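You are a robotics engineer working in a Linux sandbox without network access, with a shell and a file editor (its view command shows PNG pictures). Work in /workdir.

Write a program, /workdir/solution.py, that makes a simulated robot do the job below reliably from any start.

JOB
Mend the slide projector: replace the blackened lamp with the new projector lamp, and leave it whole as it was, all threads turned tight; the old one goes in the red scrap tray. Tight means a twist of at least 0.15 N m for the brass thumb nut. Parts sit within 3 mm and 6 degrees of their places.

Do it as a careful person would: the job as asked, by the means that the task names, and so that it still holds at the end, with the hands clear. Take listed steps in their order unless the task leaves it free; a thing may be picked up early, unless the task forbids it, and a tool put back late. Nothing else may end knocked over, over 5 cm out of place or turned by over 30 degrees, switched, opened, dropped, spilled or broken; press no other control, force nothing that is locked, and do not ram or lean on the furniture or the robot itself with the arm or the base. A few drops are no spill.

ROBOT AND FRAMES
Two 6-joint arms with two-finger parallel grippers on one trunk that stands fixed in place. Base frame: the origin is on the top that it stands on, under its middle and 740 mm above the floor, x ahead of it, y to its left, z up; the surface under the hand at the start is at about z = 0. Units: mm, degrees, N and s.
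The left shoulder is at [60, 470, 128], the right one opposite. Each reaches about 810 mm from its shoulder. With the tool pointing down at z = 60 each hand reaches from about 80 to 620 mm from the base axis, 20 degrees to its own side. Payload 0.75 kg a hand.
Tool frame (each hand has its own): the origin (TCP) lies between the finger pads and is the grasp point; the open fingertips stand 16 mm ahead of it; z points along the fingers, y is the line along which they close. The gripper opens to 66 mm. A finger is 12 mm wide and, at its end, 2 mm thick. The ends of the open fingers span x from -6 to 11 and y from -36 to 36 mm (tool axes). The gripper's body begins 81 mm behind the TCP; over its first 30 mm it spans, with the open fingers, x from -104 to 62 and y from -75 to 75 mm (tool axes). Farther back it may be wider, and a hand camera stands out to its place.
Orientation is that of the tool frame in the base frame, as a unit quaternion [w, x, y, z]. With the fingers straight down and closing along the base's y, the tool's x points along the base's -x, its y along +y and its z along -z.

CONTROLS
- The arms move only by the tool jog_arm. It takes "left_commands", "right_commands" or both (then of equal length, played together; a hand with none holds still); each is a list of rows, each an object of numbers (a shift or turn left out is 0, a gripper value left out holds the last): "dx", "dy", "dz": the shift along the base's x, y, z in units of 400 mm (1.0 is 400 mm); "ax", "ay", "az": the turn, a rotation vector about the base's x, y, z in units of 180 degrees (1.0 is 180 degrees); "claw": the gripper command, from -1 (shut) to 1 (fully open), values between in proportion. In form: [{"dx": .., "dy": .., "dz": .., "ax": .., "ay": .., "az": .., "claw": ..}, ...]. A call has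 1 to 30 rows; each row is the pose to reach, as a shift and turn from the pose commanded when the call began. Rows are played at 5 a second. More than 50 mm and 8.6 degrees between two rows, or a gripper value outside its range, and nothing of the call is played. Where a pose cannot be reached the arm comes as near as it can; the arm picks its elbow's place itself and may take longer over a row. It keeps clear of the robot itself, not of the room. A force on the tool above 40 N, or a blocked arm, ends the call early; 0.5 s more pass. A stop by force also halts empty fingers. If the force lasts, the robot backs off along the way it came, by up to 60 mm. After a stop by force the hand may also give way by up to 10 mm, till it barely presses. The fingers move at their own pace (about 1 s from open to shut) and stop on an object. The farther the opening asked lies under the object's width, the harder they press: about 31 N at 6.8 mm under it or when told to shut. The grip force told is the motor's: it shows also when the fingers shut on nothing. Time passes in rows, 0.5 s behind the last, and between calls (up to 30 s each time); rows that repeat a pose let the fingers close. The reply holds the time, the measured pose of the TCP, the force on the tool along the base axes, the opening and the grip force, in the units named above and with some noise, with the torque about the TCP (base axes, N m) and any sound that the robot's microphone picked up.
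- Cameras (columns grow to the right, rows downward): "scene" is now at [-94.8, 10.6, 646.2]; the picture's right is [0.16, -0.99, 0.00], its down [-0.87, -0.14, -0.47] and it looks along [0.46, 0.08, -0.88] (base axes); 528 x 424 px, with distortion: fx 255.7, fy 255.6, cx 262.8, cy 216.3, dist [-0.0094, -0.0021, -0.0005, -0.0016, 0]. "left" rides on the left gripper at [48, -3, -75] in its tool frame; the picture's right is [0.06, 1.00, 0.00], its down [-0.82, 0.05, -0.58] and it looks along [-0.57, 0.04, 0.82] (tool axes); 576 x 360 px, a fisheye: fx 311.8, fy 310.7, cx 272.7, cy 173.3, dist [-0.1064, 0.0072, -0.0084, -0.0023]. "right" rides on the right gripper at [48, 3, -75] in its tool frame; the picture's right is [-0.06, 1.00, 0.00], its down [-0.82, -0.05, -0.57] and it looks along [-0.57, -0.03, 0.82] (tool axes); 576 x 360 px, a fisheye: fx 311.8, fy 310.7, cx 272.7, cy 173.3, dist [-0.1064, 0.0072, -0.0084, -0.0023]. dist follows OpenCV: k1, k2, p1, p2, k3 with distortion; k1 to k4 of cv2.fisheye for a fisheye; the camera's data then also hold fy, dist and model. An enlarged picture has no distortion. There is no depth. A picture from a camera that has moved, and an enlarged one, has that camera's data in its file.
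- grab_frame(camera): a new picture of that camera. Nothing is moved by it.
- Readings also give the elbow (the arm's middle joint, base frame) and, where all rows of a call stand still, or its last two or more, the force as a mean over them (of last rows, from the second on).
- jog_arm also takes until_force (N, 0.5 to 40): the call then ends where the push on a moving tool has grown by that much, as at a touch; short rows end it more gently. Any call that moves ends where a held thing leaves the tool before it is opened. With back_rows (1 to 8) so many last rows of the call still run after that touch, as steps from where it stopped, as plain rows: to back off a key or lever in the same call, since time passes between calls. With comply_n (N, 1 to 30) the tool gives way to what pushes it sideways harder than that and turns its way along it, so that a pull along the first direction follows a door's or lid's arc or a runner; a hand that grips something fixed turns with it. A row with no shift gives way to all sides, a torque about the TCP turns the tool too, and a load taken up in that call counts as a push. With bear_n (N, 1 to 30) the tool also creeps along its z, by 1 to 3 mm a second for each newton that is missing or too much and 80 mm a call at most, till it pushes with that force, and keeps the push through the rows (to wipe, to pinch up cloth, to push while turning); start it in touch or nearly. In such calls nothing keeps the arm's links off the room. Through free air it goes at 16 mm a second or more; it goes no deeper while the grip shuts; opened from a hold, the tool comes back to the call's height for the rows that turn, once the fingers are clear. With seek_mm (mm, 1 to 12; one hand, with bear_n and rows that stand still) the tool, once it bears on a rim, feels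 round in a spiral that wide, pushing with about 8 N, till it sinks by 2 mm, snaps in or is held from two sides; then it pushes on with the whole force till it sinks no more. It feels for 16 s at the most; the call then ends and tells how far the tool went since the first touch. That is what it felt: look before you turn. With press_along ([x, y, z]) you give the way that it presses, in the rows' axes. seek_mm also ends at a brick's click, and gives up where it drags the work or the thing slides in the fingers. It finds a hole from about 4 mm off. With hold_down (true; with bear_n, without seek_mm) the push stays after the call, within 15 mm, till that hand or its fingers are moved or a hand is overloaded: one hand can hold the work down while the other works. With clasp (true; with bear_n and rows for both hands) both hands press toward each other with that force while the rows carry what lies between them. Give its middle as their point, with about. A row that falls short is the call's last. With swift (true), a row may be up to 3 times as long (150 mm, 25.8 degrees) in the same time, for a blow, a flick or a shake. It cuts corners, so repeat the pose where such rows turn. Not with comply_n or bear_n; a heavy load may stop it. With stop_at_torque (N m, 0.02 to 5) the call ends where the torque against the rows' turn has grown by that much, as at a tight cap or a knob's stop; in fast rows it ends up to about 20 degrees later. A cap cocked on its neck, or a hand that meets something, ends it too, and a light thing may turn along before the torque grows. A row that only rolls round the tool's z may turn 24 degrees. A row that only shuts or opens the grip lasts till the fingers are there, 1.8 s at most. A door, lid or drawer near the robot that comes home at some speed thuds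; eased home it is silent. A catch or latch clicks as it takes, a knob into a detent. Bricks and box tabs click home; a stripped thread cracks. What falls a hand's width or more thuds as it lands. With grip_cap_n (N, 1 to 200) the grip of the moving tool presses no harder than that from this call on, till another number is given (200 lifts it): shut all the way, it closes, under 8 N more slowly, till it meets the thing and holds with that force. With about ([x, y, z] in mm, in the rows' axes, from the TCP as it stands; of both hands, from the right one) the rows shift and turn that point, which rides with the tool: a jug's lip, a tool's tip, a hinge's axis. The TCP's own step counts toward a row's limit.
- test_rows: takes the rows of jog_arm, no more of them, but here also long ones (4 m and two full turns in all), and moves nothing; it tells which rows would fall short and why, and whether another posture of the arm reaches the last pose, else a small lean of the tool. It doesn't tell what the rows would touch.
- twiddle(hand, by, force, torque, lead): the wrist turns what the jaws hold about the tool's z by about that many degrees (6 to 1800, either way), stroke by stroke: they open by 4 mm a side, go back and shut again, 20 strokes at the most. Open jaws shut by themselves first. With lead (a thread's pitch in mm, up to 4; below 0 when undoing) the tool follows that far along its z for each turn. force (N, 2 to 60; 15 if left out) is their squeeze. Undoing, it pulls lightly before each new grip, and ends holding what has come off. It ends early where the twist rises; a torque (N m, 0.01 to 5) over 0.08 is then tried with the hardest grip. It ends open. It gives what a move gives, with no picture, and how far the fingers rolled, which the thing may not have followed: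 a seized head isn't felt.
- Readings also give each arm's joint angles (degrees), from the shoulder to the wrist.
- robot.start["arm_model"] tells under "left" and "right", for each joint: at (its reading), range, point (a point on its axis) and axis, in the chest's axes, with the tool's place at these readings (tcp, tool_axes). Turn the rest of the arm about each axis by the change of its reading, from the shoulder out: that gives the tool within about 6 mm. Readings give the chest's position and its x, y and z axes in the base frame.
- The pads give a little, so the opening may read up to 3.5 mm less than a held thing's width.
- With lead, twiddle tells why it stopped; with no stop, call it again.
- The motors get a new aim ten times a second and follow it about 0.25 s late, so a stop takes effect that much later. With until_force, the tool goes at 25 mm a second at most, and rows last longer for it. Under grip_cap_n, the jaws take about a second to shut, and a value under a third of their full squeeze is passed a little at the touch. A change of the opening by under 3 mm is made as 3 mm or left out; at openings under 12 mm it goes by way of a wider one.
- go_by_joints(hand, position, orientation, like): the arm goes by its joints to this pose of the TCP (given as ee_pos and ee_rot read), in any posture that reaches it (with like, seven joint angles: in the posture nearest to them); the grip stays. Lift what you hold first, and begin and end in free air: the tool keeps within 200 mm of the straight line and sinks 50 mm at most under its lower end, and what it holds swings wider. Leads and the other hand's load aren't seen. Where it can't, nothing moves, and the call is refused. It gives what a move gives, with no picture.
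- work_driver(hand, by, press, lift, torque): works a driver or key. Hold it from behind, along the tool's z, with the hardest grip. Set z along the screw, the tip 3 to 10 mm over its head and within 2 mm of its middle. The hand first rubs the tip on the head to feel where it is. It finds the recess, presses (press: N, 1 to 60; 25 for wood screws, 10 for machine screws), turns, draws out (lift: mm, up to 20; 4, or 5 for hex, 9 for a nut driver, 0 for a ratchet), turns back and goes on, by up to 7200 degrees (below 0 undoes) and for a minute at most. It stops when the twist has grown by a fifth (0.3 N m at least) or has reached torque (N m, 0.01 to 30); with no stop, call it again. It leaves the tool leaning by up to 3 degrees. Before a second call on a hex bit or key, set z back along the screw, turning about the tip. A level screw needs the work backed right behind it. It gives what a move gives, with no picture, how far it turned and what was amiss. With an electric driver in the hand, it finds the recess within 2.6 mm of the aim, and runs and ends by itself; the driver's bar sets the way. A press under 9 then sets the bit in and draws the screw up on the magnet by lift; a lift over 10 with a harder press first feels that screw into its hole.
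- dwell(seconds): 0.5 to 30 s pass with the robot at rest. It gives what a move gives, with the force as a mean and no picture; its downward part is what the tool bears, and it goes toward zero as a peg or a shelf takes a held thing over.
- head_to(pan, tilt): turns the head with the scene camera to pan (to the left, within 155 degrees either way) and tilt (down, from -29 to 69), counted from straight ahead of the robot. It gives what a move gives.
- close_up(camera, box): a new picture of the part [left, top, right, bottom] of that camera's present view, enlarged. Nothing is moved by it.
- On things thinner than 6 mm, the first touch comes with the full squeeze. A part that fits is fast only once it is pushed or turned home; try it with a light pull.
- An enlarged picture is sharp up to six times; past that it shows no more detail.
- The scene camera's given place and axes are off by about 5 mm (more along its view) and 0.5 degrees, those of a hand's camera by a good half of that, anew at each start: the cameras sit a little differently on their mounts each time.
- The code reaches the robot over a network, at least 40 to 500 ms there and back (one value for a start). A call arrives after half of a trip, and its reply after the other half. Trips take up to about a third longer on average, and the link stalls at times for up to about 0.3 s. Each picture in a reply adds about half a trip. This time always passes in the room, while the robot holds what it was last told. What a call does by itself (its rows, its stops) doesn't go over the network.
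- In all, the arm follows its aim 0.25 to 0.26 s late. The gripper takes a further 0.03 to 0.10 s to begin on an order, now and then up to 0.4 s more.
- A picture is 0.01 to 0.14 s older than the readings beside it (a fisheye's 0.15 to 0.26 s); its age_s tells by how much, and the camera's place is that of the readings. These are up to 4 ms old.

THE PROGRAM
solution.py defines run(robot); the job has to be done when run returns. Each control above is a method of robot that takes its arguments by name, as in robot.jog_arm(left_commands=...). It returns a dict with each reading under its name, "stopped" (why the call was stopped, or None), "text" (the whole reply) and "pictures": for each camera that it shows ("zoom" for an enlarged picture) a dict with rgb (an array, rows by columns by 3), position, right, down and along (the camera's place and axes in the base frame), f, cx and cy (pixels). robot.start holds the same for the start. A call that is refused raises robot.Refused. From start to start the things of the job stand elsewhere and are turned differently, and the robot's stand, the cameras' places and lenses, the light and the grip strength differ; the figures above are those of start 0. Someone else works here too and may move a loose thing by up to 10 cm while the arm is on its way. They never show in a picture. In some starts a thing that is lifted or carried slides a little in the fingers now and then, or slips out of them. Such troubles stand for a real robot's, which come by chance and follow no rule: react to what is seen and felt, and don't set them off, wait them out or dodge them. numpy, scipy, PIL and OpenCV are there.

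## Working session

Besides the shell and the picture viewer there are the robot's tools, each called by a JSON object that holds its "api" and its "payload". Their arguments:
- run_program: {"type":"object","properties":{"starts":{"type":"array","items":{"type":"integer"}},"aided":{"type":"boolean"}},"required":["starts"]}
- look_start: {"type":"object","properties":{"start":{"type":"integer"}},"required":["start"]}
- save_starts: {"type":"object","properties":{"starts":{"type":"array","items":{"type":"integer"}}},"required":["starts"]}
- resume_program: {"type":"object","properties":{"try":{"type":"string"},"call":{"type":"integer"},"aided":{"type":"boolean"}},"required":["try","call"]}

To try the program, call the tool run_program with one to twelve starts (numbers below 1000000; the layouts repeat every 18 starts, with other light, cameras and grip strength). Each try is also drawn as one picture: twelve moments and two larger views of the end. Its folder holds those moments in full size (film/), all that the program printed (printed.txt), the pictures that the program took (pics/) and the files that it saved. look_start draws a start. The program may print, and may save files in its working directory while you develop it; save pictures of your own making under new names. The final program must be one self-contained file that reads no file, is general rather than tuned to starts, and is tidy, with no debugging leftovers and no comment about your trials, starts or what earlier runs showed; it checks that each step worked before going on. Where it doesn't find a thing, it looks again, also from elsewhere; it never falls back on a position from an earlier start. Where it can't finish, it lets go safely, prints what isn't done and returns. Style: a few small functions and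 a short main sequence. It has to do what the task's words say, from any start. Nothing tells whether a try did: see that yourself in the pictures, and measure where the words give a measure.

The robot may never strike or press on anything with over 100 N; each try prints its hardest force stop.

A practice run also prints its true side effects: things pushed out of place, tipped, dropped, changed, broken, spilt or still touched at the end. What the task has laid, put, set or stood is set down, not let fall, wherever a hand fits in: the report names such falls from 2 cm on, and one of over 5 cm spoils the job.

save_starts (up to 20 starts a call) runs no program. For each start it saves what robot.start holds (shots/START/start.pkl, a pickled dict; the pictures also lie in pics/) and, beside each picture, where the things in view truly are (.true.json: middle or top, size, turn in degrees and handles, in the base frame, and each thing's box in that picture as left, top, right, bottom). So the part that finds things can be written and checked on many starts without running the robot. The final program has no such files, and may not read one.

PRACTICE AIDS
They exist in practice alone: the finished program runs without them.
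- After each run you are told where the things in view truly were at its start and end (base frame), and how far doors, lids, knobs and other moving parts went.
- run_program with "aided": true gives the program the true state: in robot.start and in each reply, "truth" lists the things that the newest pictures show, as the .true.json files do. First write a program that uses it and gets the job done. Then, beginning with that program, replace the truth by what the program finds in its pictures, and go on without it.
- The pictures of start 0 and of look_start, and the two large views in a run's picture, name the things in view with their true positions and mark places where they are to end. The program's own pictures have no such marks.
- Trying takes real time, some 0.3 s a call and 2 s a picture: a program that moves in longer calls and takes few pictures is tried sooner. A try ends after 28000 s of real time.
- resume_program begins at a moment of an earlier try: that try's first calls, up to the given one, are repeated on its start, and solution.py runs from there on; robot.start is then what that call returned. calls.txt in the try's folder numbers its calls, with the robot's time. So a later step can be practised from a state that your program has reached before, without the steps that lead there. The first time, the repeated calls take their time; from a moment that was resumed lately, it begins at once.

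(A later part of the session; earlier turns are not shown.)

```bash
cd /workdir && cat src/e_arm.py src/f_bench.py | grep -v '^$' | awk 'NR<135 || NR>200'
```

```text
# ---------------------------------------------------------------- what is believed, the head and the arms
class Trouble(Exception):
    """A step did not work."""
def lose(thing):
    """Give the step up; the thing is to be searched for before the next try."""
    thing.lost = True
    raise Trouble('the %s is not where it should be' % thing.name)
class Belief:
    """A Gaussian over named groups of numbers, improved by measurements."""
    def __init__(self, **spreads):
        ends = np.cumsum([len(s) for s in spreads.values()])
        self.part = {k: np.arange(e - len(s), e) for (k, s), e in zip(spreads.items(), ends)}
        self.x, self.cov = np.zeros(ends[-1]), np.diag(np.concatenate(list(spreads.values())) ** 2.)
    def __getitem__(self, name):
        return self.x[self.part[name]]
    def slopes(self, names, f, x):
        at = lambda y: f(*[y[self.part[n]] for n in names])
        value = at(x)
        J = np.zeros((len(value), len(x)))
        for i in np.concatenate([self.part[n] for n in names]):
            J[:, i] = (at(x + 0.01 * (np.arange(len(x)) == i)) - value) / 0.01
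        return value, J
    def learn(self, names, f, noise):
        """Take in that f(the named groups) is zero, but for a noise of that covariance."""
        x = self.x
        for _ in range(3):
            miss, J = self.slopes(names, f, x)
            gain = np.linalg.solve(J @ self.cov @ J.T + noise, J @ self.cov).T
            x = self.x - gain @ (miss + J @ (self.x - x))
        self.x, self.cov = x, self.cov - gain @ J @ self.cov
        self.cov = (self.cov + self.cov.T) / 2
    def loosen(self, name, spread):
        self.cov[self.part[name], self.part[name]] += np.asarray(spread, float) ** 2
def enlarged(robot, camera, lens, T, point, radius):
    """A close picture of a ball round the point, from a camera at T."""
    q = apply(inv(T), point)
    uv = np.clip(lens.pixels(q), 30, (lens.w - 30, lens.h - 30))
    half = max(np.arctan2(radius, norm(q)) * lens.f[0], 30)
    frame = np.clip(np.r_[uv - half, uv + half], 0, (lens.w, lens.h) * 2)
    return View(robot.close_up(camera=camera, box=frame.tolist())['pictures']['zoom'])
class Head:
    """The scene camera. A view's pose(x) is the camera's true pose if its group of the belief is x."""
    side, held, spread = 'head', None, np.array([4, 4, 6, 0.4, 0.4, 0.4])
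    def __init__(self, robot, belief):
        self.robot, self.belief, self.lens = robot, belief, View(robot.start['pictures']['scene'])
    def placed(self, view):
        within = inv(self.lens.T) @ view.T
        view.pose = lambda x: self.lens.T @ nudge(x) @ within
        view.T = view.pose(self.belief['head'])
        return view
    def wide(self):
        return self.placed(View(self.robot.grab_frame(camera='scene')['pictures']['scene']))
    def picture(self, point, radius):
        T = self.lens.T @ nudge(self.belief['head'])
        return self.placed(enlarged(self.robot, 'scene', self.lens, T, point, radius))
class Lag:
    """How far each joint comes to rest behind its aim, learned as the arm moves.
    It sums a constant, the sag under the arm's weight and under a load, and a friction that grows with the weight."""
    def __init__(self, chain):
        self.chain = chain
        self.gains = np.array([[0, 0, 0, 0.3, 0]] + [[0, 0.6, 0.3, 0.35, 0.15]] * 2 + [[0, 0.6, 0.6, 0.1, 0]] * 3)
        self.cov = np.array([np.diag([0.2, 0.4, 0.2, 0.15, 0.1]) ** 2] * 6)
    def terms(self, q, load, sign):
        lever, sign = self.chain.rises(q) / np.radians(300), np.broadcast_to(sign, 6)
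        return np.column_stack([np.ones(6), lever, lever * load, sign, sign * np.abs(lever)])
    def __call__(self, q, load, sign):
        return (self.terms(q, load, sign) * self.gains).sum(1)
    def learn(self, q, load, sign, lag):
        terms, miss = self.terms(q, load, sign), np.clip(lag - self(q, load, sign), -1, 1)
        for j in np.nonzero(sign)[0]:
            self.cov[j] += np.diag([0.06, 0, 0, 0.02, 0]) ** 2
            pull = self.cov[j] @ terms[j]
            gain = pull / (terms[j] @ pull + 0.13 ** 2)
            self.gains[j] += gain * miss[j]
            self.cov[j] -= np.outer(gain, pull)
class Arm:
    """One arm. Poses given to it and told by it are true ones: readings corrected by the belief."""
    # Joint zeros, joint scales, sag, sag under a load, the arm's foot, the camera's mount.
    spread = np.r_[1.5, 1.5, 1.5, 3, 3, 3, [0.4] * 6, [0.5] * 6, [0.3] * 6, [2] * 3, [0.3] * 3, [3] * 3, [0.25] * 3]
    def __init__(self, robot, side, belief):
        self.robot, self.side, self.belief = robot, side, belief
        self.chain = Chain(robot.start, side)
        self.lag, self.slid = Lag(self.chain), np.zeros(6)
        self.held, self.span, self.snapped, self.barred = None, 0., False, []
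        self.take_in(robot.start)
        self.lens = View(robot.start['pictures'][side])
        self.mount, self.aim = inv(self.read) @ self.lens.T, self.read
    # -- where it is
    def take_in(self, reply):
        s = self.side
        w, x, y, z = reply[s + '_ee_rot']
        self.width, self.push = reply[s + '_gripper_width'], reply[s + '_force'][2]
        self.torque = np.array(reply[s + '_ft_torque'])
        self.q = np.array(reply[s + '_joint angles'])[self.chain.real] * self.chain.sense
        self.set_reading(pose(reply[s + '_ee_pos'], Rotation.from_quat([x, y, z, w]).as_matrix()))
    def set_reading(self, T):
        self.read, self.q = T, self.chain.near(T, self.q)
    def load(self):
        return self.held.weight if self.held else 0.
    def links(self, q, x=None, load=None):
        """The true poses of tool, upper arm and forearm at the read joint angles q."""
        x = self.belief[self.side] if x is None else x
        bend = (x[12:18] + x[18:24] * (self.load() if load is None else load)) * self.chain.rises(q) / np.radians(300)
        q = q + x[:6] + x[6:12] * np.sin(np.radians(q - (60, 0, 90, 0, 90, 0))) + bend
        return nudge(x[24:30]) @ np.array(self.chain.links(q))
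    def now(self):
        return self.links(self.q)[0]
    def camera(self, x=None):
        """The camera's true pose in the tool's frame."""
        return self.mount @ nudge((self.belief[self.side] if x is None else x)[30:])
    def shapes(self, q=None, width=None):
        """Its fingers, hand and links with their poses."""
        tool, upper, fore = self.links(self.q if q is None else q)
        half = (self.width if width is None else width) / 2
        fingers = [(FINGERS[s], tool @ pose((0, s * half, 0))) for s in FINGERS]
        return fingers + [(HAND, tool), (FOREARM, fore), (UPPER_ARM, upper)]
    def joints_for(self, goal, q):
        """The joint angles, near q, to be read when the tool truly is at goal; None if out of reach."""
        for _ in range(3):
            q = self.chain.solve(moved(self.chain.tool(q), gap(self.links(q)[0], goal)), q)
            if q is None:
                return None
        return q
    def posture(self, goal, near=None):
        """Joint angles for goal that leave some room to the joints' ends and to the wrist's dead point, or None."""
        q = min(self.chain.postures(goal), key=lambda q: abs(q[3]), default=None) if near is None else near
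        q = None if q is None else self.joints_for(goal, q)
        if q is None or any(np.abs(q - bad).max() <= 12 for bad in self.barred):
            return None
        roomy = np.all(np.abs(q - self.chain.range.T).min(0) > (8, 2, 6, 8, 1.5, 8)) and abs(q[4]) > 14
        return q if roomy and (near is None or np.abs(q - near).max() < 70) else None
    def postures(self, goals):
        """The same for poses that the tool passes one after the other; None unless it reaches all."""
        qs = []
        """To these joint angles, all joints moving evenly; piece by piece where the robot refuses the whole way."""
        first, middle, last = self.chain.tool(np.linspace(self.q, end, 3))[:, :3, 3]
        try:
            if norm(middle - (first + last) / 2) < 150:
                return self.by_joints(end)
        except self.robot.Refused:
            if np.abs(end - self.q).max() < 25:
                self.go(self.links(end)[0], 15)
                if np.abs(end - self.q).max() > 4:
                    raise Trouble('the %s arm is in its own way' % self.side)
                return
        self.swing((self.q + end) / 2)
        self.swing(end)
    def by_joints(self, end):
        self.slid = np.where(np.abs(end - self.q) > 1, np.sign(end - self.q), 0)
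        end = np.clip(end + self.lag(end, self.load(), self.slid), *(self.chain.range + (0.3, -0.3)).T)
        aim = self.chain.tool(end)
        x, y, z, w = Rotation.from_matrix(aim[:3, :3]).as_quat()
        self.call('go_by_joints', aim, hand=self.side, position=aim[:3, 3].tolist(), orientation=[w, x, y, z],
                  like=np.insert(end * self.chain.sense, 2, 0).tolist())
        self.adapt()
    def roll(self, by, ahead, width, **options):
        """Set the jaws, then turn the wrist about the tool's z and go so far along it."""
        n, z = int(abs(by) / 23) + 1, self.aim[:3, 2]
        return self.rows([np.r_[z * ahead, z * by] * i / n for i in range(n + 1)], width, **options)
    def twist(self, by):
        """Turn the wrist on a little and rest. Returns the torque against the turn."""
        z = self.aim[:3, 2]
        self.rows([np.r_[0, 0, 0, z * by]] * 4)
        return -self.torque @ z
    # -- holding
    def grasp(self, thing, width):
        """Shut the jaws on a thing, and check by their width that it is between them."""
        self.jaws(0, grip_cap_n=thing.squeeze)
        self.jaws(0)
        if not width - 5 < self.width < width + 3:
            self.jaws(width + 14)
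            raise Trouble('the fingers missed the %s' % thing.name)
        self.held, self.span = thing, self.width
        thing.put_at(thing.now(), self)
    def release(self, onto):
        thing, self.held = self.held, None
        thing.put_at(thing.now(), onto)
        return thing
    # -- its camera
    def placed(self, view):
        """A view's pose(x) is the camera's true pose if the arm's group of the belief is x."""
        self.set_reading(view.T @ inv(self.mount))
        q, load = self.q, self.load()
        view.pose = lambda x: self.links(q, x, load)[0] @ self.camera(x)
        view.T = view.pose(self.belief[self.side])
        return view
    def wide(self):
        return self.placed(View(self.robot.grab_frame(camera=self.side)['pictures'][self.side]))
    def picture(self, point, radius):
        return self.placed(enlarged(self.robot, self.side, self.lens, self.now() @ self.camera(), point, radius))
# ---------------------------------------------------------------- the bench: seeing
CELL, CORNER = 10., np.array([-400., -800.])        # the map of the table
TALL = 280.                                         # height taken for anything large that is not known
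SURE = 0.65                                         # share of its outline by which a thing counts as seen
class Bench:
    """The table with its things, the robot's eyes and arms, and what is known of them."""
    def __init__(self, robot):
        self.belief = Belief(left=Arm.spread, right=Arm.spread, head=Head.spread, projector=np.array([30, 30, 10]))
        self.robot, self.head = robot, Head(robot, self.belief)
        self.arms = [Arm(robot, side, self.belief) for side in ('left', 'right')]
        self.projector, self.tray, self.board = make_projector(), make_tray(), make_board()
        self.nuts = [make_nut(-38), make_nut(38)]
        self.hood, self.baffle, self.chimney = make_hood(), make_baffle(), make_chimney()
        self.old, self.new = make_lamp('old lamp', 'dark'), make_lamp('new lamp', 'blue')
        parts = [*self.nuts, self.hood, self.baffle, self.chimney, self.old]
        for part in parts:
            part.on, part.T = self.projector, part.seat
        self.things = [self.projector, *parts, self.new, self.tray, self.board]
        self.stand = [(POLE, np.eye(4))] + [(FOOT, pose(arm.chain.shoulder)) for arm in self.arms]
        self.main = self.arms[0]            # the arm that works at the projector
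        self.bare = self.to_wall = None     # maps of the table
        self.reserved = []                  # room that is kept free when parts are set down
    def known(self):
        return [t for t in self.things if (t.on if isinstance(t.on, Thing) else t).T is not None]
    def other(self, arm):
        return self.arms[arm is self.arms[0]]
    def shown_on(self, thing):
        """The parts on a thing, but for those under the hood."""
        return [t for t in ([*self.nuts, self.hood] if self.hood.on is thing else self.things) if t.on is thing]
    def robot_in(self, view, eye):
        """The robot's own pieces, as that eye sees them."""
        shapes = self.stand + [s for arm in self.arms for s in arm.shapes()[:2 if arm is eye else 5]]
        return [(shape.pieces, inv(view.T) @ T) for shape, T in shapes]
    def scene(self, view, eye, without=()):
        return [(t.pieces, inv(view.T) @ t.now()) for t in self.known() if t not in without] + self.robot_in(view, eye)
    def fit(self, view, eye, loose, camera=np.full(6, 1e-3), slides=0):
        """Fit the camera and things, loose = {thing: (frame, spread)}, each about its frame; the first thing leads.
        slides: the reach, in mm, of a search beforehand. Returns the fit, how well it went, and the things' poses."""
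        things, frames = list(loose), [frame for frame, _ in loose.values()]
        before, rest = [inv(frame) @ t.now() for t, frame in zip(things, frames)], self.scene(view, eye, things)
        spread, used = np.concatenate([camera] + [s for _, s in loose.values()]), range(len(things))
        middle, camera_loose = apply(inv(view.T), things[0].middle()), camera[3] > 0.1
        px = view.f[0] / norm(middle)
        def poses(x):
            return [frame @ nudge(v) @ T for frame, v, T in zip(frames, x[6:].reshape(-1, 6), before)]
        def scene(x):
            fixed, free = inv(view.T), inv(view.T @ nudge(x[:6]))
            return [(t.pieces, (fixed if t.on is eye else free) @ T) for t, T in zip(things, poses(x))] + rest
        def slid(x, most):
            for turn in shifts(view, scene(x), used, int(np.clip(slides * px, 8, 130)), most):
                way = frames[0][:3, :3].T @ view.T[:3, :3] @ (rot(turn).T @ middle - middle)
                yield x + np.r_[np.zeros(3), turn * camera_loose, way * (not camera_loose), np.zeros(len(x) - 9)]
        steps, best = (max(2.2 * px, 8), max(1.4 * px, 6), 5, 3, 2, 1.5, 1.5), (-1, None)
        for i, x in enumerate(first_guesses(spread, slid if slides else None)):
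            fit = Fit(view, scene, spread, used, x, steps)
            best = max(best, (fit.share(px=max(1.2, 0.35 * px)), fit), key=lambda b: b[0])
            if best[0] > 0.85 - 0.03 * i:
                break
        return best[1], best[0], poses(best[1].x)
    def play_of(self, thing, eye, doubt):
        """The frame about which a thing may be off, and by how much."""
        if thing.on is eye:
            return eye.now() @ pose(TIPS), np.array([doubt + 1.5, 0.5, doubt + 1.5, 1, doubt + 4, 1.5])
        tilt = 1.5 if thing.on is None and thing.upright() else 4
        return pose(thing.middle()), np.array([doubt, doubt, min(doubt, 4), tilt, tilt, 1 + doubt / 2])
    def look(self, eye, thing, doubt=3., view=None):
        """Measure a thing that is within about `doubt` mm of where it is thought to be. Returns how well it is seen."""
        view = view or eye.picture(thing.middle(), norm(thing.size) / 2 + 4 + 1.5 * doubt)
        loose = {t: self.play_of(thing, eye, doubt) for t in [thing] + self.shown_on(thing)}
        _, share, poses = self.fit(view, eye, loose, slides=2.5 * doubt * (doubt > 2))
        if share < SURE + 0.1 and doubt < 5:
            return self.look(eye, thing, 7.)
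        if share > SURE:
            thing.put_at(poses[0], thing.on)
        return share
    def sight(self, eye, part=None, doubt=1.5, radius=75):
        """Measure the eye against the projector, and with it the thing in its hand and the given part."""
        projector, shown = self.projector, self.hood if self.hood.on is eye else part
        view = eye.picture(shown.middle() if shown else apply(projector.now(), (20, 0, 115)),
                           radius + 2 * doubt + 25 * (self.hood.on is eye))
        loose = {projector: (projector.now(), np.full(6, 1e-3))}
        for t in self.known():
            if t is part or t.on is eye:
                loose[t] = self.play_of(t, eye, 1.5 if t.on is eye else 3.)
            elif t in self.shown_on(projector):
                loose[t] = t.now(), np.array([0.4, 0.4, 0.3, 0.15, 0.15, 0.4])
        fit, share, poses = self.fit(view, eye, loose, np.repeat([1.6, 0.45], 3) * doubt, 4 * doubt * (doubt > 2))
        if share < (0.7 if doubt < 8 else 0.6):
            if doubt > 8:
                lose(projector)
            if eye.held:
                self.look(eye, eye.held, 7.)
            return self.sight(eye, part, 9., radius + 20)
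        for k, (t, T) in enumerate(zip(loose, poses)):
            if (t is part or t.on is eye) and fit.share(k, 2) > 0.6:
                t.put_at(T, t.on)
            elif t is part:
                lose(t)
        self.belief.loosen('projector', np.array([0.15, 0.15, 0.05]) * (100 if doubt > 8 else 1))
        self.belief.loosen(eye.side, 0.03 * (np.arange(len(eye.spread)) < 6))
        self.learn_from(eye, view, fit)
    def learn_from(self, eye, view, fit):
        """Share out between the eye and the projector's place how far the camera was off in a fit."""
        place = self.projector.now()
        seen = inv(view.T @ nudge(fit.x[:6])) @ place
        def miss(x, p):
            d = seen @ inv(place @ flat(p[0], p[1], 0, p[2])) @ view.pose(x)
            return np.r_[d[:3, 3], rotvec(d)]
        self.learn((eye.side, 'projector'), miss, fit.cov[:6, :6] + np.diag([0.15] * 3 + [0.04] * 3) ** 2)
    def learn(self, names, miss, noise):
        self.belief.learn(names, miss, noise)
        x, y, yaw = self.belief['projector']
        self.projector.T = self.projector.T @ flat(x, y, 0, yaw)
        self.belief.x[self.belief.part['projector']] = 0
    def sight_fingers(self, arm):
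        """Measure the camera against its own fingers."""
        def scene(x):
            tool = inv(arm.camera() @ nudge(x[:6]))
            return [(FINGERS[s].exact, tool @ pose((0, s * (arm.width + x[6]) / 2, 0))) for s in FINGERS]
        view, mount, tips = arm.picture(arm.now()[:3, 3], 38), arm.belief[arm.side][30:], apply(inv(arm.camera()), TIPS)
        turns = shifts(view, scene(np.zeros(7)), (0, 1), 70, 3)
        fits = [Fit(view, scene, [4] * 3 + [0.3] * 3 + [0.5], (0, 1), np.r_[tips - rot(turn).T @ tips, np.zeros(4)],
                    (14, 10, 7, 5, 3, 2, 2)) for turn in turns]
        fit = max(fits, key=lambda f: f.share(px=2))
        if fit.share(px=2) > 0.8:
            noise = fit.cov[:6, :6] + np.diag([0.3] * 3 + [0.1] * 3) ** 2
            self.learn((arm.side,), lambda x: x[30:] - mount - fit.x[:6], noise)
    def may_be_at(self, thing, near, point):
        """Whether a point is within reach, or near a given one, and not inside one of the large things."""
        large = [self.projector, self.hood] + [self.board, self.tray] * (thing.period > 0)
        shapes = [(t, t.T) for t in large if t is not thing and t.on is None and t.T is not None]
        within = norm(point) < 750 if near is None else norm((point - near)[:2]) < 170
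        return within and self.clearance(np.array([[*point[:2], 4]]), shapes)[0] > 5
    def spot(self, eye, thing, near=None, view=None):
        """Find a thing on the table by its colours, and make sure of it by its edges."""
        view, was = view or eye.wide(), (thing.on, thing.T)
        parts = [t for t in self.things if t.on is thing]
        drawn = [(thing.pieces, np.eye(4))] + [(t.pieces, t.T) for t in self.shown_on(thing)]
        found, close, at, best = [], None, None, 0
        likely = partial(self.may_be_at, thing, near)
        for T in guesses(view, thing, drawn, self.scene(view, eye, [thing, self.board, self.tray] + parts), likely):
            thing.on, thing.T = None, T
            elsewhere = close is None or norm(thing.middle() - at) > 25
            if best > 0.7 and elsewhere or best > 0.85 and len(thing.rests) == 1:
                continue
            if elsewhere:
                at = thing.middle()
                close = eye.picture(at, norm(thing.size) / 2 + 25)
            share = self.look(eye, thing, 8., close)
            if share > SURE and likely(thing.middle()):
                length = len(outline(close, [(thing.pieces, inv(close.T) @ thing.T)], [0], 5))
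                found, best = found + [((share - 0.5) * length, thing.T)], max(best, share)
        if not found:
            thing.on, thing.T = was
            return False
        _, T = max(found, key=lambda f: f[0])
        if thing.period == 180 and was[1] is not None and was[0] is None and T[:3, 0] @ was[1][:3, 0] < 0:
            T = T @ spin(2, 180)
        thing.T = flat(*T[:2, 3], 0, bearing(T[:, 0])) if thing is self.projector else T
        self.belief.loosen('projector', np.array([4, 4, 1.5]) * (thing is self.projector))
        return True
    # -- room
    def map_table(self, view):
        """For each cell of the table: how far to the edge of the bare table, and to something large and unknown."""
        cells = np.moveaxis(np.mgrid[:120, :160], 0, -1) * CELL + CORNER
        q = apply(inv(view.T), np.dstack([cells, np.zeros(cells.shape[:2])]))
        uv = view.pixels(q)
        u, v = np.clip(uv, 0, (view.w - 1, view.h - 1)).round().astype(int).transpose(2, 0, 1)
        covered = cv2.dilate(paint(view, self.scene(view, self.head)), np.ones((9, 9)))
        seen = view.inside(uv) & (q[..., 2] > 0.5 * np.linalg.norm(q, axis=2)) & (covered[v, u] == 0)
        bare = seen & (cv2.medianBlur(tinted(view, table_hue(view), 'table'), 5)[v, u] > 0.15)
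        bare = ndimage.binary_opening(bare | ~seen, iterations=3) & bare
        other = ~bare[tuple(ndimage.distance_transform_edt(~seen, return_distances=False, return_indices=True))]
        label, _ = ndimage.label(ndimage.binary_opening(other, iterations=2, border_value=1))
        large = (label > 0) & (np.bincount(label.ravel())[label] > 500)
        self.bare, self.to_wall = (CELL * ndimage.distance_transform_edt(m) for m in (bare, ~large))
    @staticmethod
    def on_map(values, pts):
        return ndimage.map_coordinates(values, ((np.atleast_2d(pts)[:, :2] - CORNER) / CELL).T, order=1, mode='nearest')
    def clearance(self, pts, shapes, walls=True):
        """How far each point is from these shapes and, where walls is true, from what is large and unknown."""
        far = np.full(len(pts), 99.)
        if self.to_wall is not None:
            to_wall = np.hypot(np.maximum(self.on_map(self.to_wall, pts) - CELL, 0), np.maximum(pts[:, 2] - TALL, 0))
            far = np.where(walls, to_wall, far)
        for shape, T in shapes:
            far = np.minimum(far, shape.distance(apply(inv(T), pts)))
        return far
    def obstacles(self, arm, skip=()):
        return [(t, t.now()) for t in self.known() if t.on is not arm and t not in skip] + self.stand
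    def room(self, *what):
        return float(self.rooms(*what).min())
    def rooms(self, arm, qs, width=None, skip=(), other=None):
        """The room, beyond a margin, that the arm has at each of these sets of joint angles.
        Things in skip don't count; other: the other arm's shapes, if it is to be elsewhere by then."""
        own, margins = arm.shapes(np.atleast_2d(qs), width), [1.5, 1.5, 7, 12, 13]
        if arm.held and arm.held not in skip:
            own, margins = own + [(arm.held, own[2][1] @ arm.held.T)], margins + [4]
        pts = np.hstack([apply(T, shape.skin) for shape, T in own])
        margin = np.broadcast_to(np.repeat(margins, [len(shape.skin) for shape, _ in own]), pts.shape[:2])
        shapes = self.obstacles(arm, skip) + (self.other(arm).shapes() if other is None else other)
        far = self.clearance(pts.reshape(-1, 3), shapes, margin.ravel() < 13).reshape(margin.shape)
        return (np.minimum(far, pts[..., 2]) - margin).min(1)
```

```bash
cd /workdir && sed -n '/def feel/,/def swing/p' src/e_arm.py | grep -v '^$'; cat src/g_moves.py | grep -v '^$'
```

```text
    def feel(self, goal, way, give, beyond=0., step=2.5):
        """Step along `way` to goal and beyond, till something keeps the tool `give` mm behind.
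        Returns how far goal still is."""
        short = lambda: (goal - self.now())[:3, 3] @ way
        aim = short()
        while short() - aim < give and aim > -beyond:
            aim = max(aim - step, -beyond)
            self.go(pose(-aim * way) @ goal, step)
            if self.snapped or self.push > 15:
                break
        return short()
    def press(self, force):
        """Bear down by so many more newtons; each soft joint takes its share, so that the tool does not tilt."""
        give = -0.0143 * force * self.chain.rises(self.q)
        self.rows([gap(self.aim, self.chain.tool(self.aimed() + give))] * 2)
    def swing(self, end):
# ---------------------------------------------------------------- moving about
REST = np.array([0., -25, 92, 0, 108, 0])
LIFTS = [np.array([0, -back, fold, 0, back - fold, 0])
         for back, fold in ((10, -4), (20, -8), (32, -8), (40, 15), (55, 25))]
def way(bench, arm, end, want, trials):
    """Postures that lead to `end` with the wanted room, or None. Ways grow from both ends: by lifts, then by trial."""
    ends, dice = np.array([arm.q, end]), np.random.default_rng(trials)
    tight = bench.rooms(arm, ends) - 1.5
    def clear(a, b):
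        qs = np.linspace(a, b, int(np.abs((b - a) * (1, 1, 1, 0.6, 0.6, 0.3)).max() / 3) + 2)
        need = np.where(np.abs(qs[:, None] - ends).max(2) < 15, tight, want).min(1)
        return np.all(bench.rooms(arm, qs) >= np.minimum(need, want))
    if clear(*ends):
        return [end]
    grown = [[arm.q]], [[end]]
    for i in range(2 * len(LIFTS) + trials):
        mine, theirs = grown[i % 2], grown[1 - i % 2]
        if i < 2 * len(LIFTS):
            path, step = mine[0], LIFTS[i // 2]
        else:
            path = mine[dice.integers(len(mine))]
            step = dice.uniform() * dice.normal(LIFTS[1], (30, 15, 20, 30, 30, 80))
        q = np.clip(path[-1] + step, *(arm.chain.range + (3, -3)).T)
        if clear(path[-1], q):
            mine.append(path + [q])
            for other in theirs[:6] if i < 2 * len(LIFTS) else sorted(theirs, key=lambda p: norm(p[-1] - q))[:2]:
                if clear(q, other[-1]):
                    whole = mine[-1] + other[::-1]
                    return (whole[::-1] if i % 2 else whole)[1:]
    return None
def swing(bench, arm, end):
    """To these joint angles by a clear way. They stay barred to the arm if it does not get there."""
    arm.barred.append(end)
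    for want, trials in ((7, 0), (2, 0), (5, 150), (-2, 400)):
        postures = way(bench, arm, end, want, trials)
        if postures:
            for q in postures:
                arm.swing(q)
            arm.barred.pop()
            return
    raise Trouble('the %s arm has no clear way' % arm.side)
def reach(bench, arm, goal, q):
    """To a pose and its posture: straight if it is near."""
    off = gap(arm.now(), goal)
    if norm(off[:3]) < 60 and norm(off[3:]) < 12:
        arm.go(goal, 15)
    else:
        swing(bench, arm, q)
def rest(bench, arm):
    if np.abs(arm.q - REST).max() > 8:
        swing(bench, arm, REST)
def draw_back(bench):
    for arm in bench.arms:
        rest(bench, arm)
def choose(options, rate, what, spare=0):
    """The first option with room to spare, else the roomiest. rate(option) gives (room, postures) or None."""
    rated = []
    for option in options:
        rating = rate(option)
        if rating is not None:
            rated.append((rating[0], option, rating[1]))
            if rating[0] >= spare:
                break
    if not rated or max(r[0] for r in rated) < -4:
        raise Trouble('there is no room to ' + what)
    return max(rated, key=lambda r: r[0])[1:]
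def rate_path(bench, arm, goals, width=None, skip=(), other=None):
    """Room along tool poses from the innermost to the outermost; at that one, the things in skip count too."""
    qs = arm.postures(goals)
    if qs is None:
        return None
    path = np.vstack([np.linspace(a, b, 3, endpoint=False) for a, b in zip(qs, qs[1:])] + [qs[-1:]])
    return min(bench.room(arm, path, width, skip, other), bench.room(arm, qs[-1], width, (), other)), qs
def facing(arm, point, roll, tilt, far):
    """A tool pose from which the camera sees the point from so far, just clear of the fingers."""
    ahead = arm.mount[:3, 3] + far * unit(arm.mount[:3, 2] - 0.08 * arm.mount[:3, 1])
    return flat(*point, bearing(point - arm.chain.shoulder)) @ spin(1, -tilt) @ spin(2, roll) @ DOWN @ pose(-ahead)
def peer(bench, arm, point, far, rolls=(0, -60, 60, -120, 120), least=0):
    """Bring the camera to bear on a point, from so far or farther and tilted by at least so much."""
    def rate(T):
        q = arm.posture(T)
        return None if q is None else (bench.room(arm, q) - 15, q)
    views = [facing(arm, point, roll, tilt, far + more)
             for more, tilt, roll in product((0, 40, 80, 130), range(least, 60, 12), rolls)]
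    swing(bench, arm, choose(views, rate, 'look')[1])
# ---------------------------------------------------------------- getting to know the bench
def nearest_arm(bench, point):
    return min(bench.arms, key=lambda arm: norm((point - arm.chain.shoulder)[:2]))
def find(bench, thing, arm=None):
    """Find a thing that is on the table: from where the hand is, from the head, and then from elsewhere."""
    near = thing.middle() if thing.T is not None else None
    if arm and not arm.held and bench.spot(arm, thing, near):
        return
    empty = [arm for arm in bench.arms if not arm.held]
    for aside in (empty, bench.arms):
        for arm in aside:
            rest(bench, arm)
        if bench.spot(bench.head, thing):
            return
    places = [t.middle() for t in (thing, bench.board, bench.projector) if t.T is not None]
    places += [np.array([x, y, 0.]) for x in (300, 120) for y in (-250, 250)]
    for place, rolls in product(places, ((0, -40, 40), (100, -100, 140, -140))):
        arm = nearest_arm(bench, place)
        with suppress(Trouble):
            rest(bench, bench.other(arm))
            peer(bench, arm, place * (1, 1, 0), 300, rolls)
            if not arm.held and bench.spot(arm, thing):
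                return
    raise Trouble('the %s is not to be found' % thing.name)
def find_again(bench, thing):
    """Find a thing that fell or was moved: back on its seat, caught above it, or on the table."""
    last = thing.middle()
    on_table = thing.resting(last, bearing(thing.now()[:, 0]), thing.rests[0])
    if thing.seat is not None and norm((last - apply(bench.projector.now() @ thing.seat, thing.centre))[:2]) < 60:
        thing.on, thing.T = bench.projector, thing.seat
        draw_back(bench)
        for height in (0, *thing.mouths):
            thing.T = raised(thing.seat, height)
            with suppress(Trouble):
                return bench.sight(bench.head, thing)
    thing.on, thing.T = None, on_table
    find(bench, thing)
def calibrate(bench, arm):
    """Look at the projector from several sides, to learn where hand and camera truly are."""
    arm.jaws(30)
    bench.sight_fingers(arm)
    arm.jaws(66)
    views = [((0, 30), 0, 290, 7.), ((80, 50), 0, 220, 5.), ((0, 30), 24, 220, 3.),
             ((-80, -50), 0, 220, 3.), ((130, -130, 0), 0, 220, 3.)]
    for rolls, least, far, doubt in views:
        peer(bench, arm, apply(bench.projector.now(), (20, 0, 130)), far, rolls, least)
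        bench.sight(arm, doubt=doubt, radius=0.4 * far)
    rest(bench, arm)
def survey(bench):
    """Find the projector, measure all cameras against it, and then find the rest."""
    head = bench.head
    draw_back(bench)
    view = head.wide()
    if not bench.spot(head, bench.projector, view=view):
        find(bench, bench.projector)
    bench.sight(head, doubt=4., radius=140)
    bench.map_table(view)
    bench.main = nearest_arm(bench, bench.hood.middle())
    for arm in (bench.main, bench.other(bench.main)):
        calibrate(bench, arm)
    view = head.wide()
    missing = [t for t in (bench.tray, bench.board, bench.new) if not bench.spot(head, t, view=view)]
    bench.map_table(view)
    for thing in missing:
        try:
            find(bench, thing)
        except Trouble:
            if thing is not bench.board:
                raise
```

```bash
cd /workdir && cat src/h_handle.py | grep -v '^$' | awk '/^def let_go/{s=1} /^def next_arm/{s=0} /^def parking/{s=1} /^def hand_over/{s=0} /^def scrap/{s=1} /^def seat_pose/{s=0} !s'
```

```text
# ---------------------------------------------------------------- taking and putting
GAP = 14        # how much wider than a thing the jaws open
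CLEAR = 186     # the height at which a part is clear of the projector's posts
def turned(holds, angles):
    """The holds on a round thing, turned about its axis."""
    return [Hold(spin(2, a) @ hold.T, hold.width) for hold in holds for a in angles]
def by_top(thing):
    """Whether a thing is held along its axis."""
    return thing.T[2, 2] < -0.8
def top_is_free(lamp):
    """Whether a lamp is held low enough for the other hand to take it by its top."""
    return apply(inv(lamp.T), TIPS)[2] <= 49
def square(thing):
    """Count a held round thing's turn anew, so that it is held as by the first of its holds."""
    if not thing.period:
        tool, hold = inv(thing.T), (thing.holds if by_top(thing) else thing.side_holds)[0].T
        axis = 1 if by_top(thing) else 2
        thing.T = thing.T @ spin(2, bearing(tool[:, axis]) - bearing(hold[:, axis]))
def best_hold(bench, arm, thing, holds, lift, at=None, other=None):
    """The first hold with room, and the postures at it and 26 and 60 mm before it."""
    def rate(hold):
        tool = (thing.now() if at is None else at) @ hold.T
        if arm.postures([tool, raised(tool, lift)]) is not None:
            return rate_path(bench, arm, [backed(tool, d) for d in (0, 26, 60)], hold.width + GAP, [thing], other)
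    return choose(holds, rate, 'take the ' + thing.name, 0 if thing.on or thing.upright() else 4)
def suited(thing, holds, turns):
    """Holds on a round thing on the table: at all these turns if it stands, from above if it lies."""
    if thing.period or thing.on:
        return holds
    up = thing.now()[2]
    return turned(holds, turns if abs(up[2]) > 0.8 else bearing(-up) + np.array([0, 10, -10]))
def usual_holds(thing):
    return suited(thing, thing.holds if thing.upright() else thing.side_holds, (0, 45, -45))
def odd_holds(thing):
    return suited(thing, thing.odd_holds, range(0, 360, 30))
def measure(bench, arm, thing, doubt):
    """Tells whether the hand's camera sees the thing about where it is thought to be."""
    if thing.on is bench.projector:
        bench.sight(arm, thing)
        return True
    if thing is bench.new and bench.board.T is not None and norm(bench.board.middle() - thing.middle()) < 90:
        bench.look(arm, bench.board, doubt)
    return bench.look(arm, thing, doubt) > SURE
def approach(bench, arm, thing, holds_for, lift):
    """Come up to a thing, looking at it on the way. Returns the hold to take it by."""
    far = 2
    for _ in range(6):
        hold, qs = best_hold(bench, arm, thing, holds_for(thing), lift)
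        before = thing.now()
        arm.jaws(hold.width + GAP)
        reach(bench, arm, backed(before @ hold.T, (0, 26, 60)[far]), qs[far])
        if not measure(bench, arm, thing, 7. if far == 2 else 2.):
            if thing.on is not None:
                raise Trouble('the %s is not to be seen' % thing.name)
            find(bench, thing, arm)
            far = 2
        elif far == 1 and norm(thing.middle() - apply(before, thing.centre)) < 5:
            arm.settle(backed(thing.now() @ hold.T, 26), 1.)
            return hold
        else:
            far = 1 if norm(thing.middle() - apply(before, thing.centre)) < 25 else 2
    raise Trouble('the %s does not keep still' % thing.name)
def scoop(arm, plate, hold):
    """Slide a finger under a plate that lies on its handle; in the rising jaws it tips up into line with them."""
    tool, tips = plate.now() @ hold.T, hold.T @ pose(TIPS)
    arm.settle(pose(-22 * unit(tool[:3, 2] * (1, 1, 0))) @ tool, 1.)
    arm.go(tool, 4)
    arm.jaws(0, grip_cap_n=plate.squeeze)
    arm.go(raised(tool, 50), 4)
    arm.grasp(plate, 1.5)
    plate.T = pose(TIPS) @ inv(moved(tips, np.r_[0, 0, 0.75 - tips[2, 3], 40 * unit(np.cross(UP, tips[:3, 2]))]))
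def grip(bench, arm, thing, holds_for, lift):
    hold = approach(bench, arm, thing, holds_for, lift)
    if thing is bench.baffle and not thing.upright():
        return scoop(arm, thing, hold)
    tool = thing.now() @ hold.T
    short = arm.feel(tool, tool[:3, 2], 4, step=9)
    if short > 7:
        raise Trouble('the fingers met something at the ' + thing.name)
    arm.settle(backed(tool, (short + 1) * (short > 2)), 1., tries=2)
    arm.grasp(thing, hold.width)
    square(thing)
def pick(bench, arm, thing, holds_for=usual_holds):
    lift = CLEAR - thing.seat[2, 3] if thing.on is bench.projector else 30
    grip(bench, arm, thing, holds_for, lift)
    lift_out(bench, arm, lift)
def lift_out(bench, arm, lift):
    tool = arm.now()
    arm.go(raised(tool, 9), 3)
    arm.settle(raised(tool, 9), 1., tries=3)
    arm.go(raised(tool, lift), 8)
    if arm.now()[2, 3] < tool[2, 3] + lift - 8:
        raise Trouble('the %s does not come free' % arm.held.name)
    bench.look(arm, arm.held, 1.)
def next_arm(bench, thing):
    """The arm that should take a thing from the table."""
    if thing is bench.old:
        return nearest_arm(bench, bench.tray.middle())
    return bench.other(bench.main) if thing is bench.new else bench.main
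def takeable(bench, thing, place):
    """Whether the next arm could take a held thing in a usual way if it were left at that place."""
    arm, in_hand = thing.on, thing.T
    arm.held, thing.on, thing.T = None, None, thing.settled(place)
    able = can_take(bench, next_arm(bench, thing), thing)
    arm.held, thing.on, thing.T = thing, arm, in_hand
    return able
def bare_spots(bench, near, arms, radius, shapes):
    """Bare points of the table for a thing of that radius, best first: near, easy for the arms, far from the shapes."""
    cells = np.argwhere(bench.bare[::2, ::2] > radius + 8) * 2 * CELL + CORNER
    out = np.array([np.linalg.norm(cells - arm.chain.shoulder[:2], axis=1) for arm in arms])
    awkward = np.maximum(out.max(0) - 440, 0) + np.maximum(240 - out[0], 0)
    crowded = np.maximum(radius + 60 - bench.clearance(np.c_[cells, np.full(len(cells), 5)], shapes), 0)
    cost = np.linalg.norm(cells - near[:2], axis=1) + 3 * awkward + 4 * crowded
    return cells[np.argsort(cost)][np.sort(cost) < 900]
def hand_over(bench, giver, holds):
    """Pass a round thing on; one arm holds it by its top, the other by its side. Tells whether there was a way."""
    thing, taker = giver.held, bench.other(giver)
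    rest(bench, taker)
    plan = meeting(bench, giver, holds)
    if plan is None:
        return False
    at, q, holds = plan
    swing(bench, giver, q)
    bench.look(giver, thing, 1.)
    thing.T = thing.T @ spin(2, bearing((inv(thing.now()) @ at)[:, 0]))
    grip(bench, taker, thing, lambda _: holds, 0)
    giver.held = None
    giver.jaws(giver.span + GAP)
    giver.go(backed(giver.now(), 45), 12)
    rest(bench, giver)
    bench.look(taker, thing, 1.)
    return True
def can_take(bench, arm, thing, holds_for=usual_holds):
    try:
        return best_hold(bench, arm, thing, holds_for(thing), 30, other=[])
    except Trouble:
        return None
def pick_up(bench, thing):
    """Take a thing from the table with the next arm, else with the other. If neither can, look at it again."""
    arm = next_arm(bench, thing)
    for holds_for, taker in product((usual_holds, odd_holds), (arm, bench.other(arm))):
        if can_take(bench, taker, thing, holds_for):
            rest(bench, bench.other(taker))
            return pick(bench, taker, thing, holds_for)
    look_over(bench, nearest_arm(bench, thing.middle()), thing)
def fetch(bench, thing):
    """Get a thing into the main arm's hand, held by its top. The lamp is passed on; others are stood up first."""
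    main, helper = bench.main, bench.other(bench.main)
    for _ in range(12):
        if thing.on is main and by_top(thing):
            return
        if thing.on is None:
            pick_up(bench, thing)
        elif thing is not bench.new:
            park(bench, thing.on, shared=thing.on is helper)
        elif thing.on is main or not top_is_free(thing) or not hand_over(bench, helper, thing.holds[:1]):
            park(bench, thing.on, shared=True)
    raise Trouble('the %s does not get into the hand' % thing.name)
LEANS = (25, 33, 41)
def tray_places(bench, lamp, in_hand, leans):
    """Poses of a lamp that leans on the tray's floor at one of these angles."""
    for lean, yaw, turn in product(leans, sorted(range(0, 360, 15), key=lambda a: abs(wrap(a, 180))), (90, 270)):
        yield bench.tray.now() @ spin(2, yaw) @ pose((-40, 0, 3)) @ leaning(lamp, in_hand, lean, turn)
def reserve(bench):
    """Keep the room free that the hands will need at the tray and at the new lamp."""
    main, lamp, in_hand = bench.main, bench.old, inv(bench.old.holds[0].T)
    plans = [(arm, can_take(bench, arm, bench.new)) for arm in bench.arms]
    with suppress(Trouble):
        plans.append((main, best_place(bench, main, lamp, in_hand, tray_places(bench, lamp, in_hand, LEANS))))
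    bench.reserved = [shape for arm, plan in plans if plan for q in plan[1][[0, -1]] for shape in arm.shapes(q)[:4]]
def seat_pose(bench, part, turn, height=0.):
    """The tool's pose when the part in its hand is so high over its seat."""
    return raised(bench.projector.now(), height) @ part.seat @ spin(2, turn) @ inv(part.T)
def work_in(bench, arm, goal):
    """Feel down to goal; if the held part catches, slide it about under a light push. Tells whether it got there."""
    short = arm.feel(goal, -UP, 3.5, 2, 3)
    for angle in (0, 180, 90, 270, 45, 225, 135, 315):
        if short < 1.5:
            break
        arm.go(pose(3 * (bench.projector.now() @ spin(2, angle))[:3, 0]) @ raised(goal, short - 3.5), 1.2)
        short = arm.now()[2, 3] - goal[2, 3]
    return short < 1.5
def lower_in(bench, arm, turns):
    """Bring the held part over its seat, and down through all that it must fit. Returns its turn."""
    def rate(turn):
        heights = np.linspace(0, CLEAR - part.seat[2, 3], 3)
        return rate_path(bench, arm, [seat_pose(bench, part, turn, h) for h in heights], skip=[part])
    part = arm.held
    turn, qs = choose(turns, rate, 'fit the ' + part.name)
    swing(bench, arm, qs[-1])
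    bench.look(arm, part, 1.)
    for mouth in part.mouths:
        for _ in range(3):
            arm.go(seat_pose(bench, part, turn, mouth + 6), 6)
            arm.adapt()
            bench.sight(arm)
            arm.settle(seat_pose(bench, part, turn, mouth + 3), 0.7, part.T[:3, 3])
            if work_in(bench, arm, seat_pose(bench, part, turn, mouth - 4)):
                break
        else:
            raise Trouble('the %s does not go in' % part.name)
    return turn
def snap_in(arm):
    for _ in range(12):
        if arm.snapped:
            return
        arm.press(2.5)
    raise Trouble('the lamp does not snap in')
def seat(bench, arm):
    """Set the held part on its seat and let it go."""
    part = arm.held
    jaws = bearing(part.T[1])
    turn = lower_in(bench, arm, [0] if part.period else [bearing(hold.T[:, 1]) - jaws for hold in part.holds[:4]])
    arm.go(seat_pose(bench, part, turn, 5), 5)
    if part is bench.hood:
        work_in(bench, arm, seat_pose(bench, part, turn, 0.5))
    arm.feel(seat_pose(bench, part, turn), -UP, 4, 6)
    if part is bench.new:
        snap_in(arm)
    arm.go(raised(arm.now(), -0.5))
    let_go(arm, bench.projector)
    if part is bench.new:
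        part.T = part.seat
def misfit(bench, arm, part):
    """By the camera: how far a part is off its seat, in mm and degrees."""
    bench.sight(arm, part)
    off = gap(part.seat, part.T)
    far = (apply(part.T, part.centre) - apply(part.seat, part.centre)) * (0.6, 0.6, 0.3 if part is bench.new else 1)
    return norm(far), norm(off[3:] * (1, 1, part.period > 0))
# ---------------------------------------------------------------- thumb nuts
NUT_GAP = 33        # the jaws' opening over a nut; the hood's handle is near
TIGHT = 0.15        # N m
def strokes(bench, arm, nut):
    """The ends of the widest turn that the wrist has room for over a nut, as turns of the nut's hold."""
    def rate(hold):
        q = arm.posture(bench.projector.now() @ nut.seat @ hold.T)
        return None if q is None else (0, q)
    hold, q = choose(nut.holds, rate, 'turn a nut')
    angles = np.arange(-160, 161, 10)
    rooms = bench.rooms(arm, [np.r_[q[:5], a] for a in angles], NUT_GAP, [nut, bench.hood])
    label, _ = ndimage.label(rooms > np.clip(rooms.max() - 2, -5, 0))
    run = angles[label == 1 + np.argmax(np.bincount(label, minlength=2)[1:])]
    if len(run) < 7:
        raise Trouble('there is no room to turn a nut')
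    return [Hold(hold.T @ spin(2, q[5] - a), hold.width) for a in run[[0, -1]]], float(run[-1] - run[0])
def onto_nut(bench, arm, nut, hold):
    """Bring the open jaws down round a nut that is on its post."""
    arm.jaws(NUT_GAP)
    above = backed(nut.now() @ hold.T, 30)
    reach(bench, arm, above, arm.posture(above))
    bench.sight(arm, nut)
    nut.T = raised(nut.seat, max(nut.T[2, 3] - nut.seat[2, 3], 0))
    tool = nut.now() @ hold.T
    arm.settle(backed(tool, 22), 1.)
    if arm.feel(tool, -UP, 4, step=8) > 3:
        raise Trouble('the fingers met something at a nut')
def spin_nut(arm, nut, by, **options):
    """Shut the jaws on a nut and turn it, following its thread of 1 mm. Tells whether a twist stopped the turn."""
    start = arm.q[5]
    stopped = arm.roll(by, by / 360, 0, **options)
    if arm.width < 15:
        lose(nut)
    nut.T = raised(nut.seat, max(nut.T[2, 3] - nut.seat[2, 3] + (arm.q[5] - start) / 360, 0))
    return stopped
def unscrew(bench, arm, nut):
    """Undo a nut stroke by stroke, till it follows a light pull."""
    (hold, _), sweep = strokes(bench, arm, nut)
    onto_nut(bench, arm, nut, hold)
    for _ in range(int(14 * 360 / sweep)):
        arm.settle(nut.now() @ hold.T, 1., (0, 0, 0), 3)
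        spin_nut(arm, nut, -sweep, grip_cap_n=nut.squeeze)
        if nut.T[2, 3] > nut.seat[2, 3] + 6:
            tool, aim = arm.now(), arm.aim
            arm.go(raised(tool, 4))
            if arm.now()[2, 3] > tool[2, 3] + 2:
                nut.T = raised(nut.T, arm.now()[2, 3] - tool[2, 3])
                arm.grasp(nut, hold.width)
                square(nut)
                return lift_out(bench, arm, 25)
            arm.rows([gap(arm.aim, aim)])
        arm.roll(sweep, 0, NUT_GAP)
    raise Trouble('a thumb nut does not come off')
def screw_on(bench, arm, nut):
    """Set a nut on its post, run it down with a light grip, and tighten it."""
    (_, hold), sweep = strokes(bench, arm, nut)
    if nut.on is arm:
        turn = lower_in(bench, arm, [bearing(hold.T[:, 1]) - bearing(nut.T[1])])
        arm.feel(seat_pose(bench, nut, turn), -UP, 2, 0, 1.5)
        arm.release(bench.projector)
    else:
        onto_nut(bench, arm, nut, hold)
    start, down, twists = arm.q[5], False, np.zeros(0)
    for _ in range(int(14 * 360 / sweep) + 6):
        if down:
            twists = np.r_[twists, tighten(arm, min(sweep, 90))]
            if twists[-1] > 1.75 * TIGHT or np.sum(twists > 1.2 * TIGHT) > 2:
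                return arm.go(backed(arm.now(), 35), 12)
            down = twists[-1] > 0.6 * TIGHT
        else:
            down = spin_nut(arm, nut, sweep, grip_cap_n=12, stop_at_torque=0.06)
        arm.roll(arm.q[5] - start, 0, NUT_GAP)
        arm.settle(nut.now() @ hold.T, 1., (0, 0, 0), 3)
    raise Trouble('a thumb nut does not get tight')
def tighten(arm, most):
    """With the hardest grip, turn on till the nut is well tight or the fingers slip.
    Returns the twist, less the wrist's friction."""
    step = 5
    idle = np.mean([arm.twist(step) for _ in range(3)])
    arm.jaws(0, grip_cap_n=200)
    arm.jaws(0)
    felt, start = [0, 0], arm.now()
    for _ in range(int(most / step) - 3):
        felt.append(arm.twist(step) - idle)
        if np.mean(felt[-3:]) > 1.85 * TIGHT or norm(gap(start, arm.now())[:2]) > 3:
            break
    arm.jaws(NUT_GAP)
    return np.convolve(felt, np.ones(3) / 3).max()
```

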